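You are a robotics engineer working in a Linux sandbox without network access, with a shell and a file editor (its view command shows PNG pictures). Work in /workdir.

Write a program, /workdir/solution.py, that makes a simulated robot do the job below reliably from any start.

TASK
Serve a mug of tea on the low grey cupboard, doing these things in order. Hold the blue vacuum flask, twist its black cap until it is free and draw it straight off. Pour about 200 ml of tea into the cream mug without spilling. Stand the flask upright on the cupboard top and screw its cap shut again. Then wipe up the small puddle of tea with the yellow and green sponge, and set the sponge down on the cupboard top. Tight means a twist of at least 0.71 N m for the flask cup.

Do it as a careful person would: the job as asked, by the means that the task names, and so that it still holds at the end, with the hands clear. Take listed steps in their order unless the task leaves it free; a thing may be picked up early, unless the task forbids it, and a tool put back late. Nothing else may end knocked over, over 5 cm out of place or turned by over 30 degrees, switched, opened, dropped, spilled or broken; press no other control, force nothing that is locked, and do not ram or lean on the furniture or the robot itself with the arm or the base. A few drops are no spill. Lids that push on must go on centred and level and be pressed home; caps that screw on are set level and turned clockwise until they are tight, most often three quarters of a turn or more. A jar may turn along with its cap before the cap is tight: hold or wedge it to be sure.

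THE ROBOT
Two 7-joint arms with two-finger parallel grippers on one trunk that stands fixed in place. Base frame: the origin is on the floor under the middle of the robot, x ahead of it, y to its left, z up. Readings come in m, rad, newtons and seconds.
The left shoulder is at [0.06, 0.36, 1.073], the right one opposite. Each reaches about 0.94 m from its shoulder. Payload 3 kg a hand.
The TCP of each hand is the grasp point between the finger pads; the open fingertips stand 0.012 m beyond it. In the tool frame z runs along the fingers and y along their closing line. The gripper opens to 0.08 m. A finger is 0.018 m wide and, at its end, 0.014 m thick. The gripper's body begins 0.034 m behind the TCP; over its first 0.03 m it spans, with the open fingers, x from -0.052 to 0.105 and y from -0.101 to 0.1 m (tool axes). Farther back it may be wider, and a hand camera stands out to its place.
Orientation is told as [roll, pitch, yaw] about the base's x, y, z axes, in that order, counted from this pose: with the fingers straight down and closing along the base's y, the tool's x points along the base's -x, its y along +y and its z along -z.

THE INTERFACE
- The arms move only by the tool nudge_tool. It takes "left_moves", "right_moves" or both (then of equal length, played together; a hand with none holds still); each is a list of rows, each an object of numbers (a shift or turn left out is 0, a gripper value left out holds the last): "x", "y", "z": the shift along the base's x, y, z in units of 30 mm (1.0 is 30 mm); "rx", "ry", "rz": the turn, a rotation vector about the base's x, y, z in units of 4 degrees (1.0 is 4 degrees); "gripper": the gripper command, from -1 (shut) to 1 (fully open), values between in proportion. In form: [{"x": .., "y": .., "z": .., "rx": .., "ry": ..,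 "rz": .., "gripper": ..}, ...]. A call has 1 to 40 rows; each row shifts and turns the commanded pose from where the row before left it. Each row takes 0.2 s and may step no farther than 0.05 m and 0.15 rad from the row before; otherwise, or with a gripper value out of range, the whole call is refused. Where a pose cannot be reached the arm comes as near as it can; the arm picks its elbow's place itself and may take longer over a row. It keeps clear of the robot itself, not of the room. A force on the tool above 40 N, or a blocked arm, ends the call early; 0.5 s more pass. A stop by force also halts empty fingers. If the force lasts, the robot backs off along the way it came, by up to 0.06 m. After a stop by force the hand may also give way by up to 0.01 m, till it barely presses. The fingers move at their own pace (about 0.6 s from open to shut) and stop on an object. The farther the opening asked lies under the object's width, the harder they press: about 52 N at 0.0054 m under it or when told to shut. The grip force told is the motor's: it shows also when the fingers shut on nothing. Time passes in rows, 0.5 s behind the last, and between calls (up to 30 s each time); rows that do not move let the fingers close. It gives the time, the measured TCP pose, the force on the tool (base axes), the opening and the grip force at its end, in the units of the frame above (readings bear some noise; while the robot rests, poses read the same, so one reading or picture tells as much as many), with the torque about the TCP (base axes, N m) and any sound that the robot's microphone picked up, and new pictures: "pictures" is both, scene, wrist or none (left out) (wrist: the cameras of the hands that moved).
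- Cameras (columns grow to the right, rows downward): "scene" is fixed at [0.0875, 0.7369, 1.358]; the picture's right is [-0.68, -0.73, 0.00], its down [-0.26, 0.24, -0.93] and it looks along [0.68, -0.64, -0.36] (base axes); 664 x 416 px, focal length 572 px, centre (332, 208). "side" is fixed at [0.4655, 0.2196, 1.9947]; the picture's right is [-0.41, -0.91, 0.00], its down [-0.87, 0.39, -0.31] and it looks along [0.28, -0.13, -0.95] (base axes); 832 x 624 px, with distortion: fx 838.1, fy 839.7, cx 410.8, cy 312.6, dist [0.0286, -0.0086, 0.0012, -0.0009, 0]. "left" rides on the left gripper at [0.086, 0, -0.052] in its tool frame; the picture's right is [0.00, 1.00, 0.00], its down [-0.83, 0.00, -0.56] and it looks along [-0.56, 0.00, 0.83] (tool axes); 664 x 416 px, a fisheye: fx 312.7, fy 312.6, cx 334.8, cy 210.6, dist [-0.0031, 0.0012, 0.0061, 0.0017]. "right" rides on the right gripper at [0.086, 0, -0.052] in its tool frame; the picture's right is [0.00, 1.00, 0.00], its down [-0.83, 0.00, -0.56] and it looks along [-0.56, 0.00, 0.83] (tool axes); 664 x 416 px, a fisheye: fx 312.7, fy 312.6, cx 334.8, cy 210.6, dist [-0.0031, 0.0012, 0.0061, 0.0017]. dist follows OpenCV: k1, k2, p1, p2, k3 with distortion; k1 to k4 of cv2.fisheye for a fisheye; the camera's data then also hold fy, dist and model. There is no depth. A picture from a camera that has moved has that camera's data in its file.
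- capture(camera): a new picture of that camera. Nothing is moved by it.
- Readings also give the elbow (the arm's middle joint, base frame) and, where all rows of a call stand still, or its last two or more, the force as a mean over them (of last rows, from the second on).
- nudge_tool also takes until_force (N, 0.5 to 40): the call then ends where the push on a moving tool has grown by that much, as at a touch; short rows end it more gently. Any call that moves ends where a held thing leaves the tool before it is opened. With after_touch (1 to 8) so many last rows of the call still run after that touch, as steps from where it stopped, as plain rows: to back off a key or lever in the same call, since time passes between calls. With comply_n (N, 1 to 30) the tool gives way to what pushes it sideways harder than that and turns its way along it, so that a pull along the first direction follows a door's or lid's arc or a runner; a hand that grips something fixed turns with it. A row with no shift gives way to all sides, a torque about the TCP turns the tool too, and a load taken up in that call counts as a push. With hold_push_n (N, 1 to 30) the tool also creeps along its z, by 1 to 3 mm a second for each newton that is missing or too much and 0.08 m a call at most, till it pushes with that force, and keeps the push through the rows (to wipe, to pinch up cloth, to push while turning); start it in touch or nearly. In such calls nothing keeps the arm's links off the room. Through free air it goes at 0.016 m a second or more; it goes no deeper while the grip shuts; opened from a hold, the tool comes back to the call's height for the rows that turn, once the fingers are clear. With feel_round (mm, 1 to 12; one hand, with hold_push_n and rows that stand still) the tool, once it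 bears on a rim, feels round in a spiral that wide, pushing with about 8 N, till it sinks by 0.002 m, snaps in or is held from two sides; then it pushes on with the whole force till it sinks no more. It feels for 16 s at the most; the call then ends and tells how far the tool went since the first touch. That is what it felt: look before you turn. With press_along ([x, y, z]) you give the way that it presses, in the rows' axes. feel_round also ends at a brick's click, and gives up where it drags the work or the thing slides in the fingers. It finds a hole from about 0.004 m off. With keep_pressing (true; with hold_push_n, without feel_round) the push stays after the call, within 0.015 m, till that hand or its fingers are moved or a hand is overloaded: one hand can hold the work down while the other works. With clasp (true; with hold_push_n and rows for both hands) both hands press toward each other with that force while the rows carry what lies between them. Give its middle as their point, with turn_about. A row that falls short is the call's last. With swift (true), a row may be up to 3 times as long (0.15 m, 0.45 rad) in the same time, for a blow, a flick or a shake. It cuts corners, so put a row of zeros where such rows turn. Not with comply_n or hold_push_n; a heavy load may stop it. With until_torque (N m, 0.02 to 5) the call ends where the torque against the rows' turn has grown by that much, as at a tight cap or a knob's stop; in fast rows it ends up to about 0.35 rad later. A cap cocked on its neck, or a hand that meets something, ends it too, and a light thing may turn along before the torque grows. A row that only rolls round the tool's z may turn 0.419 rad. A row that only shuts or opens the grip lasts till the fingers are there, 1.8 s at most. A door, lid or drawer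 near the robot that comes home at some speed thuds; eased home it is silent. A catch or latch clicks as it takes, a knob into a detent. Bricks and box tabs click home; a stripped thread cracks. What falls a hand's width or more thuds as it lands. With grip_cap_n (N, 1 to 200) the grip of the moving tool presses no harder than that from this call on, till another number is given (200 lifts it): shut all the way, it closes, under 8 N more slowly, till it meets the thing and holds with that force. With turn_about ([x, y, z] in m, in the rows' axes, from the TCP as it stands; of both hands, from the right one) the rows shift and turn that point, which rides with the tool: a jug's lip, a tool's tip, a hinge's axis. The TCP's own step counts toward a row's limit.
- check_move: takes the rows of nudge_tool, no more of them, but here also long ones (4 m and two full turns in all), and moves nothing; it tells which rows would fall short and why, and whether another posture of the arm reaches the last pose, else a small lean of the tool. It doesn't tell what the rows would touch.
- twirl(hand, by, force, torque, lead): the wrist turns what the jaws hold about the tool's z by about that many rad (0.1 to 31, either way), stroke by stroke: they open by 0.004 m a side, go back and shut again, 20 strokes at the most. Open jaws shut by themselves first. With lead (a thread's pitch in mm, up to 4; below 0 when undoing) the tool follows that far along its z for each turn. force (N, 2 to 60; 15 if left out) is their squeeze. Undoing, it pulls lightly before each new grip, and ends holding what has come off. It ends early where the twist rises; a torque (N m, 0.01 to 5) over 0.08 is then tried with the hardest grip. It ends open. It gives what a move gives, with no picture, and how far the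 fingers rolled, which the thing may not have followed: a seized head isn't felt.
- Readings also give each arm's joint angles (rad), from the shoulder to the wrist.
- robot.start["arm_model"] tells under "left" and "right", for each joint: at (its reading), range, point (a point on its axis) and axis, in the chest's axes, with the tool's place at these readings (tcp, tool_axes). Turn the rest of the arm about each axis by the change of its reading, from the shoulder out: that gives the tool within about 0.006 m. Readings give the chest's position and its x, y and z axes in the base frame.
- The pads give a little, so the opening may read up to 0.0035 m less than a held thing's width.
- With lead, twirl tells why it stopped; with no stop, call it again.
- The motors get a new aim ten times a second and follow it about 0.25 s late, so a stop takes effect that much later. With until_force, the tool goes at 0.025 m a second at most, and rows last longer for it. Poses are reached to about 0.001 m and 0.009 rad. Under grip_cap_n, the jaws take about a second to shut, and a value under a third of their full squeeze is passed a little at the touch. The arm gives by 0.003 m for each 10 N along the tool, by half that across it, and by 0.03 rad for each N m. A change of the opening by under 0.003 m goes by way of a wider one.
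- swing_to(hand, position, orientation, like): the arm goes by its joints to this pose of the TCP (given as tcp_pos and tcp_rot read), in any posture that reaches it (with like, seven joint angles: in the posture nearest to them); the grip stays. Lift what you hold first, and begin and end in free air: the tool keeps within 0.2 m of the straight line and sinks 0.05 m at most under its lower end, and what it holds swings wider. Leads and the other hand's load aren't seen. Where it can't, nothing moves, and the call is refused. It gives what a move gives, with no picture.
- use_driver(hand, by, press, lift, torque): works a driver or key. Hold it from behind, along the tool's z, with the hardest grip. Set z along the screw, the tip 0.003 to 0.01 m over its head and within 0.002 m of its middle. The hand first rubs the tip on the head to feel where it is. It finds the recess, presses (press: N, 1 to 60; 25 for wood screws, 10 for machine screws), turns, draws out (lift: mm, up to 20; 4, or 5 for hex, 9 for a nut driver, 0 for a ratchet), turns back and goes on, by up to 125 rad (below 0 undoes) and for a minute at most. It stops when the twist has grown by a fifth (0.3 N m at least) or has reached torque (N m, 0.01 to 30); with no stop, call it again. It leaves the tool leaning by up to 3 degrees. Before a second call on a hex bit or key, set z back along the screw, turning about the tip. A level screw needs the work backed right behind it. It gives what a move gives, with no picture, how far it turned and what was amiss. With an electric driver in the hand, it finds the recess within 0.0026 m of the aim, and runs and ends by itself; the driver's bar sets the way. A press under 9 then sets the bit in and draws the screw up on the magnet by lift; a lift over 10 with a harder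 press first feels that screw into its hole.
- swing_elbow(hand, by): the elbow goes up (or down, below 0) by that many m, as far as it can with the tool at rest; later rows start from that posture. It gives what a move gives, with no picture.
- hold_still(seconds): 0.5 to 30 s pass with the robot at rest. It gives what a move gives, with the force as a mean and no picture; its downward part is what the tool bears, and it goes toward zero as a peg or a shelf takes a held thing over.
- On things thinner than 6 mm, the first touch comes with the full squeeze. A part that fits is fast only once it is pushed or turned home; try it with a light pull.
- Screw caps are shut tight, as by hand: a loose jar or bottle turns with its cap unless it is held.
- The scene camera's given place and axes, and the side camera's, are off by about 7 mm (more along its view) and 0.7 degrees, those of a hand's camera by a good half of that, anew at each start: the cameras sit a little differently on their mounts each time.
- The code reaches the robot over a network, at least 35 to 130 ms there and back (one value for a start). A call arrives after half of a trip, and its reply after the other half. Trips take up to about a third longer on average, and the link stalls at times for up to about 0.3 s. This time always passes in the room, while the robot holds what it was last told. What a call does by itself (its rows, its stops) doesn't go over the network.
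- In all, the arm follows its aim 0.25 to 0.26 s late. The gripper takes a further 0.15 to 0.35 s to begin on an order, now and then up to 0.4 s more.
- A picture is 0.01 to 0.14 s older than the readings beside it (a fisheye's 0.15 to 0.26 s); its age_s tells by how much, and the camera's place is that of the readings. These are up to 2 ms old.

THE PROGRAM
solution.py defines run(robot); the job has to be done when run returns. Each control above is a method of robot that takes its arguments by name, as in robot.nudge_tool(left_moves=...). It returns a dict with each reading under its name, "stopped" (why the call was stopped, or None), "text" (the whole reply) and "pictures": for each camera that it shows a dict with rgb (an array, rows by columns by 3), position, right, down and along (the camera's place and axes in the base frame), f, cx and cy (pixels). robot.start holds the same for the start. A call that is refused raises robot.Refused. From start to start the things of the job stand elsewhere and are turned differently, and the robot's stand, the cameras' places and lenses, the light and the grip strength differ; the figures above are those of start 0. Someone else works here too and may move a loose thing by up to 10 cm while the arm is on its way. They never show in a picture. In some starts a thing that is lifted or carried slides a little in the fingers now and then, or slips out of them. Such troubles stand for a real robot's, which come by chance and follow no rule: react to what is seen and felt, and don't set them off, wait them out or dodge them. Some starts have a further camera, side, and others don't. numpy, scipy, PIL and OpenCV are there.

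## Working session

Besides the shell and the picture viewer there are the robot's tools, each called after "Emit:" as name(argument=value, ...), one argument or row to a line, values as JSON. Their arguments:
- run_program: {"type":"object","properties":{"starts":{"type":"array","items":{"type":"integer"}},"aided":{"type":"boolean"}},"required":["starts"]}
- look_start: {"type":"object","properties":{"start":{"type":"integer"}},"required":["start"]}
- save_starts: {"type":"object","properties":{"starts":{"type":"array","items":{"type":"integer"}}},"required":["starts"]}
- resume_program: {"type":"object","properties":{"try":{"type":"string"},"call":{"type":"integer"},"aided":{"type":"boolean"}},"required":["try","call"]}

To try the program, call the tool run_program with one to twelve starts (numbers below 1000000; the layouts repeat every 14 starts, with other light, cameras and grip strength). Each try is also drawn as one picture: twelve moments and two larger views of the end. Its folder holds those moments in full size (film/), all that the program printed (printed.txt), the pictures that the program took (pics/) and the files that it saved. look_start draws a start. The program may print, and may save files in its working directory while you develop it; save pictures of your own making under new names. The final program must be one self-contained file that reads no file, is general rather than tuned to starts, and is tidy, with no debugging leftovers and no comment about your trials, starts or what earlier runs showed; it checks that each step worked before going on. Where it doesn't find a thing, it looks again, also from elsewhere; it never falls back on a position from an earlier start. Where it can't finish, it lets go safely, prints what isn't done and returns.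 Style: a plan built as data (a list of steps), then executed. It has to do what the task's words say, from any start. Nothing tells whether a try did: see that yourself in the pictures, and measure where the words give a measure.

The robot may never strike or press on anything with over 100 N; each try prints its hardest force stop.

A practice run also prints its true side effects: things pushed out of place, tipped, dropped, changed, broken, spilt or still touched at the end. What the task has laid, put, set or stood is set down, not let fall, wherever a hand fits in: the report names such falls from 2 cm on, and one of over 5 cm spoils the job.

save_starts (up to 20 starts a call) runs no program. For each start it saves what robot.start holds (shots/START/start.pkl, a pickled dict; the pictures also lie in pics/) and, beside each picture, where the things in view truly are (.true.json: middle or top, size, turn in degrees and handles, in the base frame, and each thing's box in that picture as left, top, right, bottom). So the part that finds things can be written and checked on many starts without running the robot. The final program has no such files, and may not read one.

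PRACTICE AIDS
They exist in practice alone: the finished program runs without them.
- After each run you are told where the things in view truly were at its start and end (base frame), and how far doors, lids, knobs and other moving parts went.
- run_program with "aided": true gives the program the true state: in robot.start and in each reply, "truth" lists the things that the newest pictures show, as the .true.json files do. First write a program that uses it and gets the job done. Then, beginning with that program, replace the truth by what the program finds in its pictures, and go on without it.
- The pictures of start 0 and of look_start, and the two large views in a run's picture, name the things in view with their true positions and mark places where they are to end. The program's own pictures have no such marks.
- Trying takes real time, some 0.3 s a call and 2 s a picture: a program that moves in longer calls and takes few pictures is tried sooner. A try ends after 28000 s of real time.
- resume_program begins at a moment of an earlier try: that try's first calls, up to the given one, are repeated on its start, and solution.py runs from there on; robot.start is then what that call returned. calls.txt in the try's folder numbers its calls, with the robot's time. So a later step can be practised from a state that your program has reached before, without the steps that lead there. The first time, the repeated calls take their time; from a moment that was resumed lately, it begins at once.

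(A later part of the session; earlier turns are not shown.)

View /workdir/z.png

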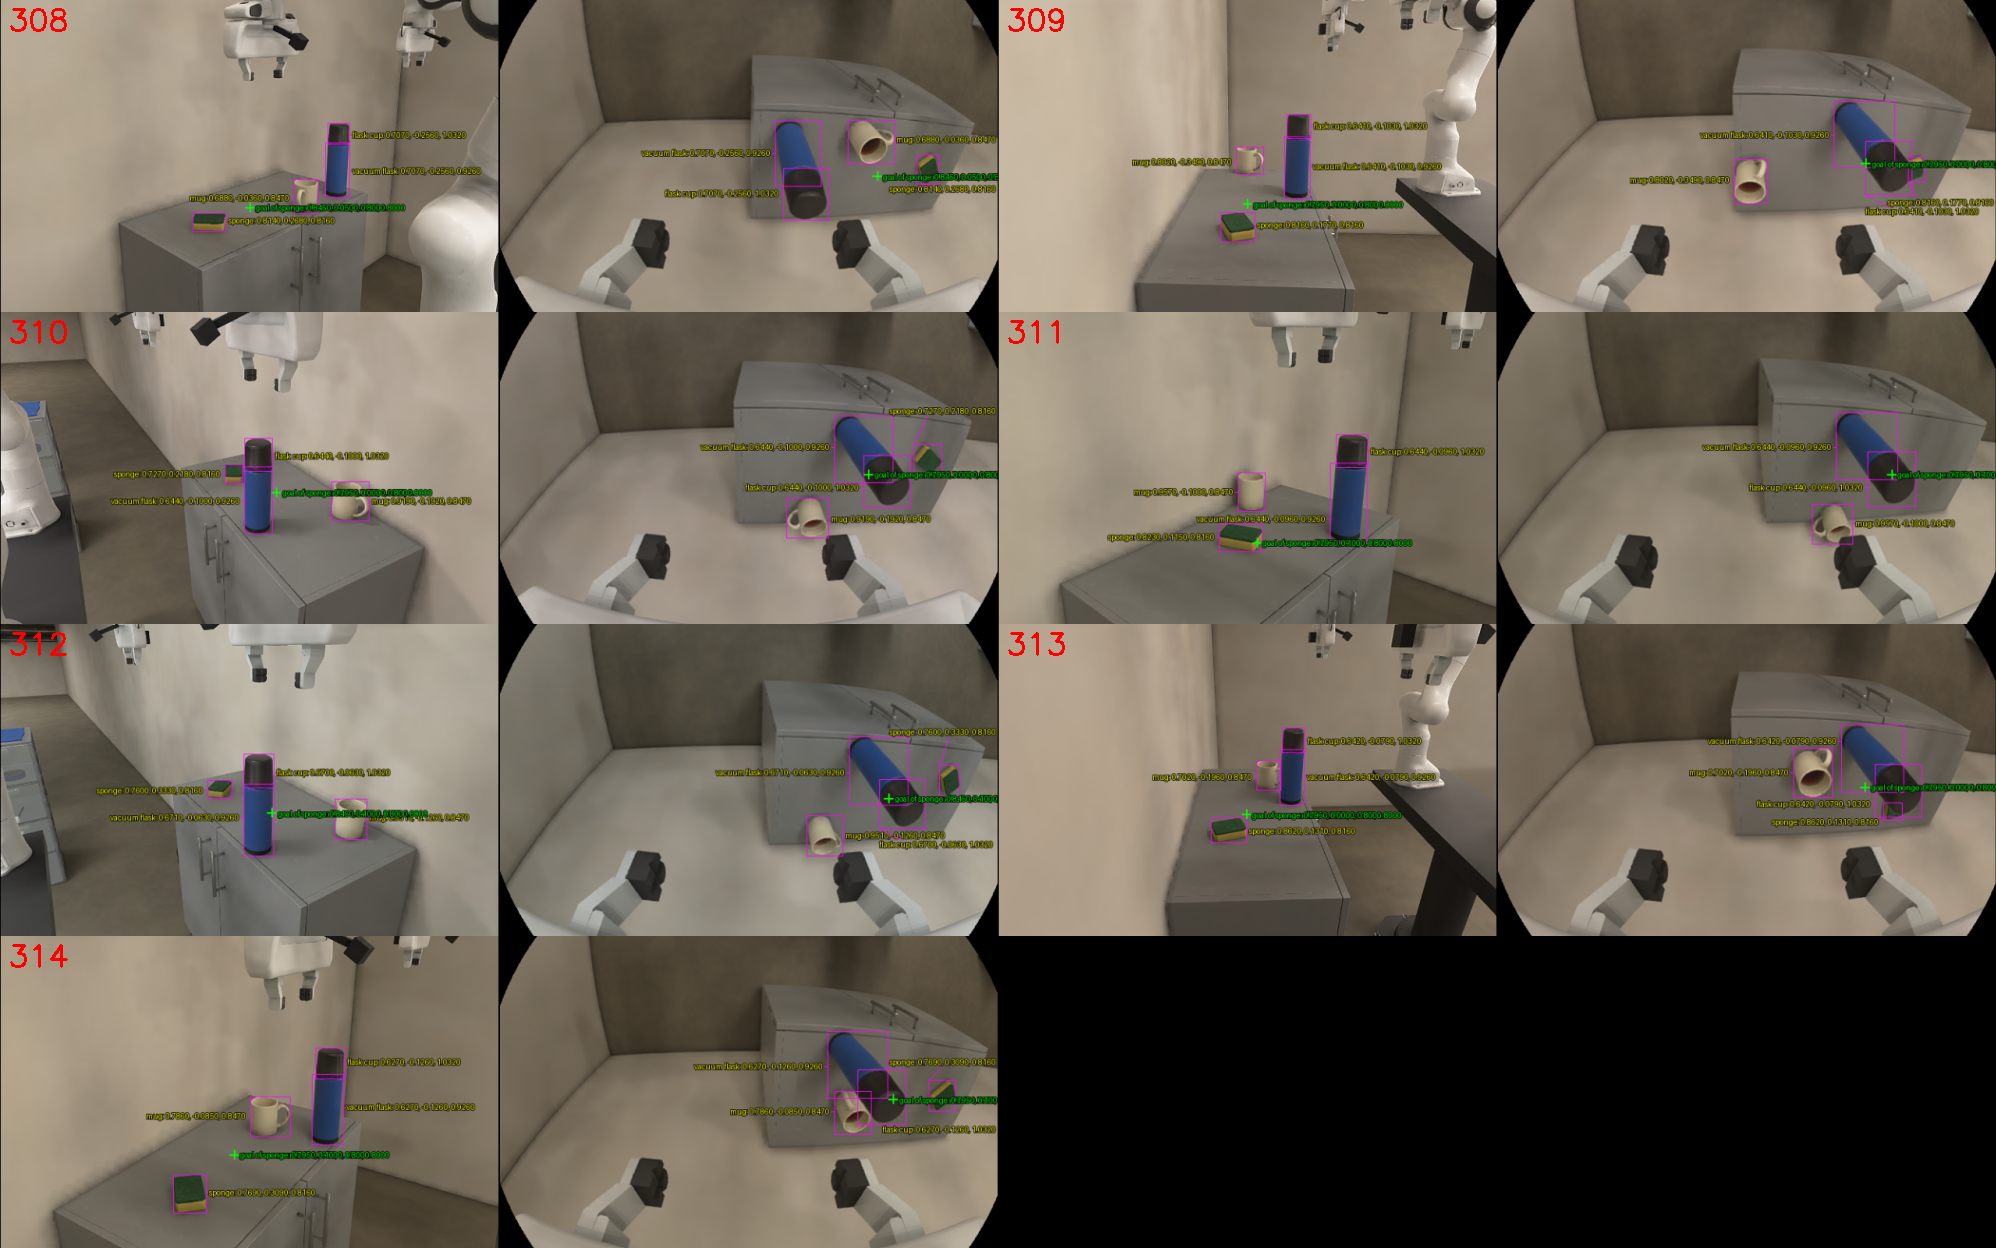

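View /workdir/z2.png

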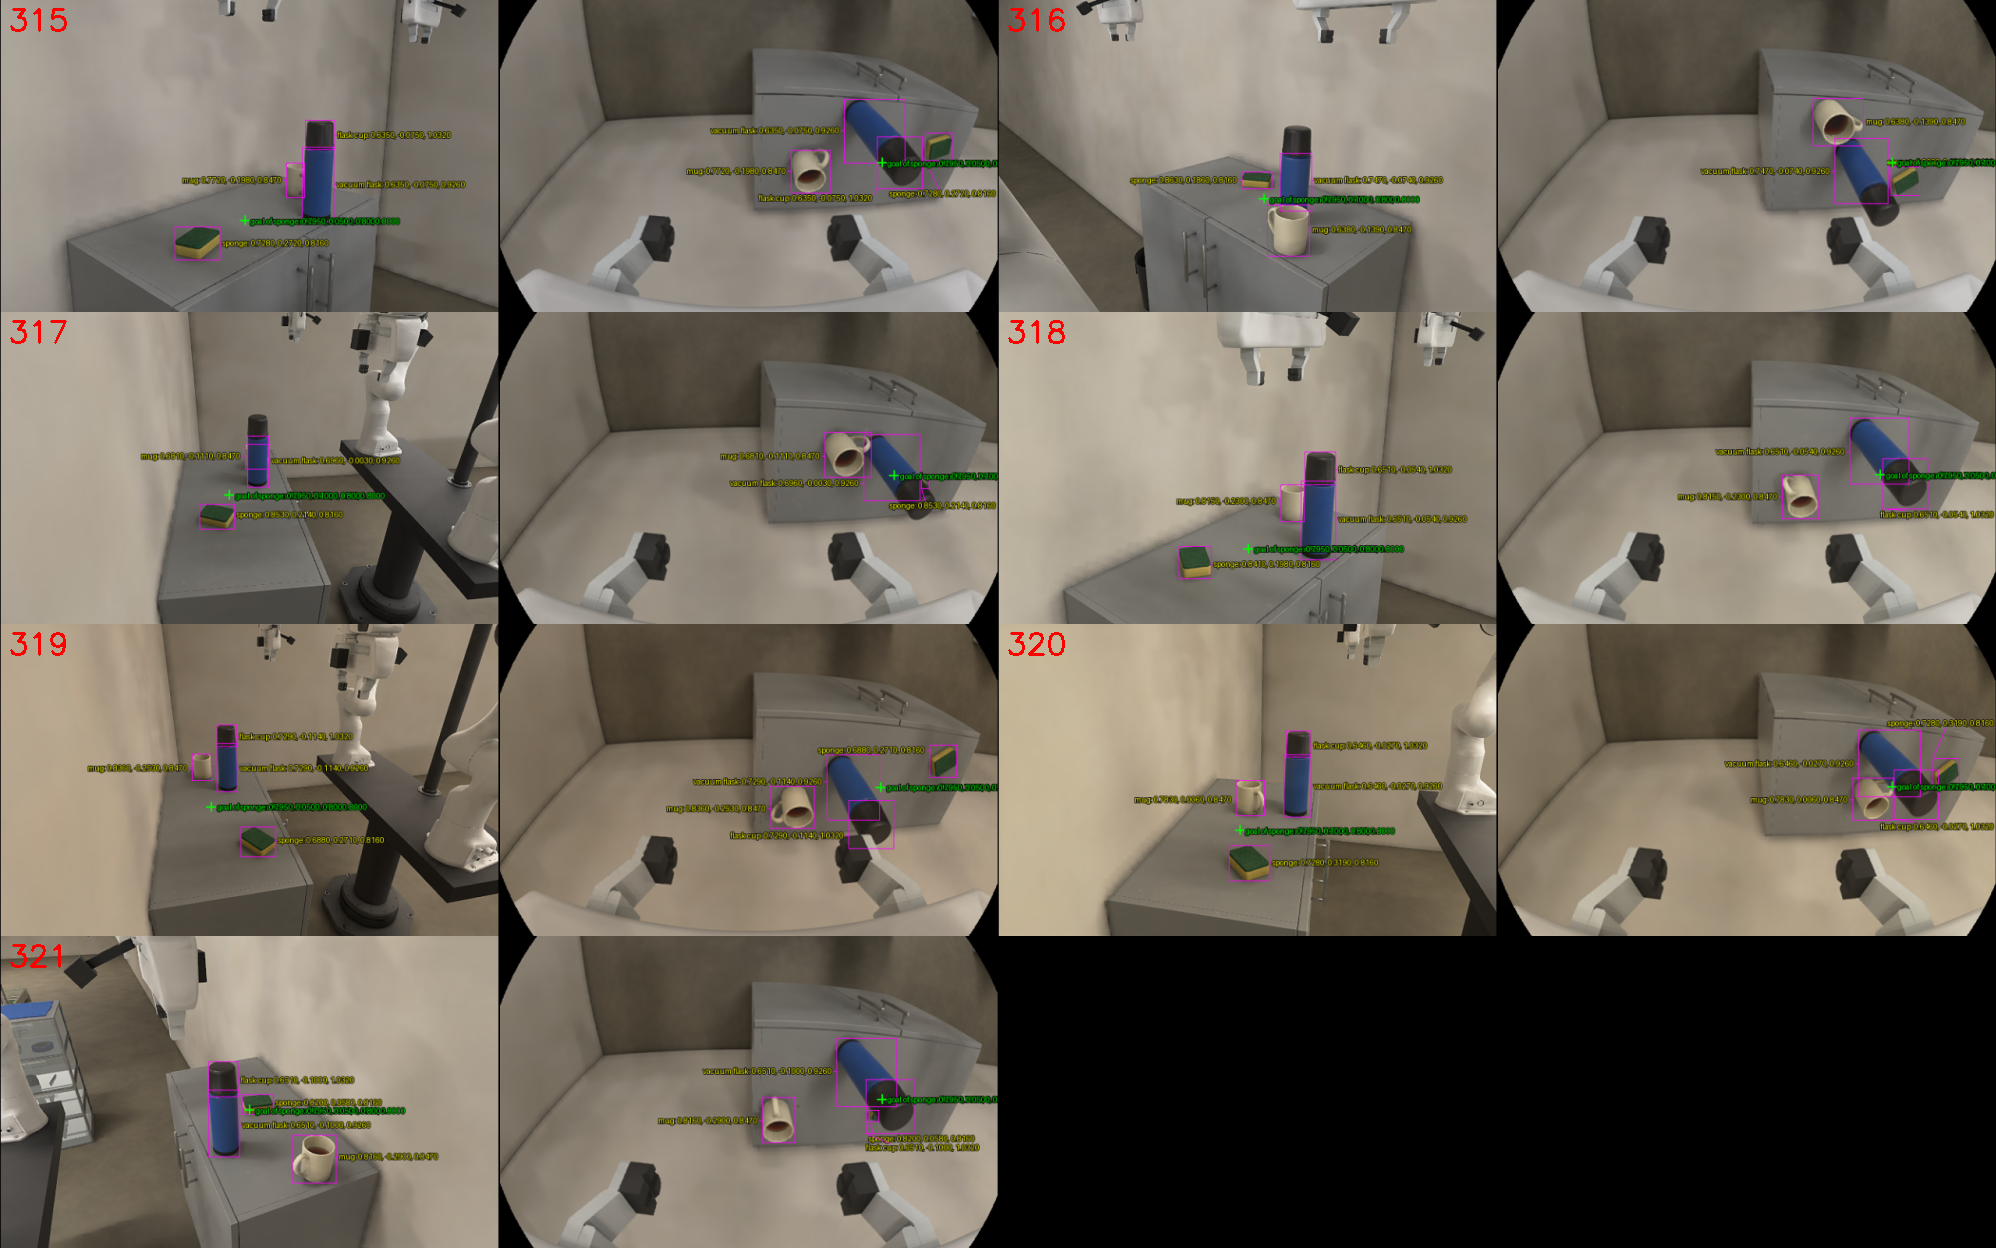

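View /workdir/runs/028_start316/film.png

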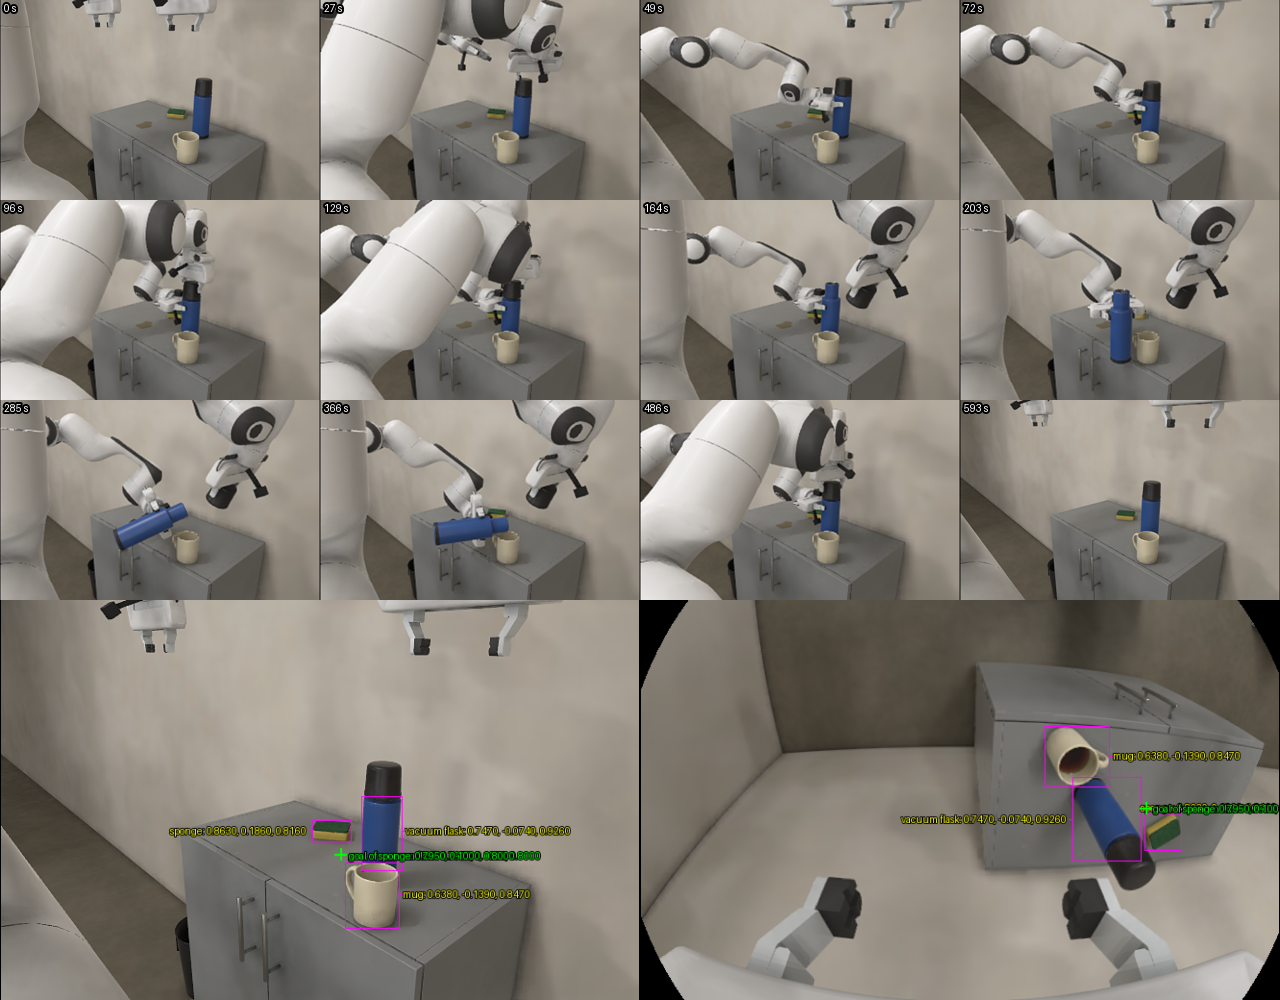

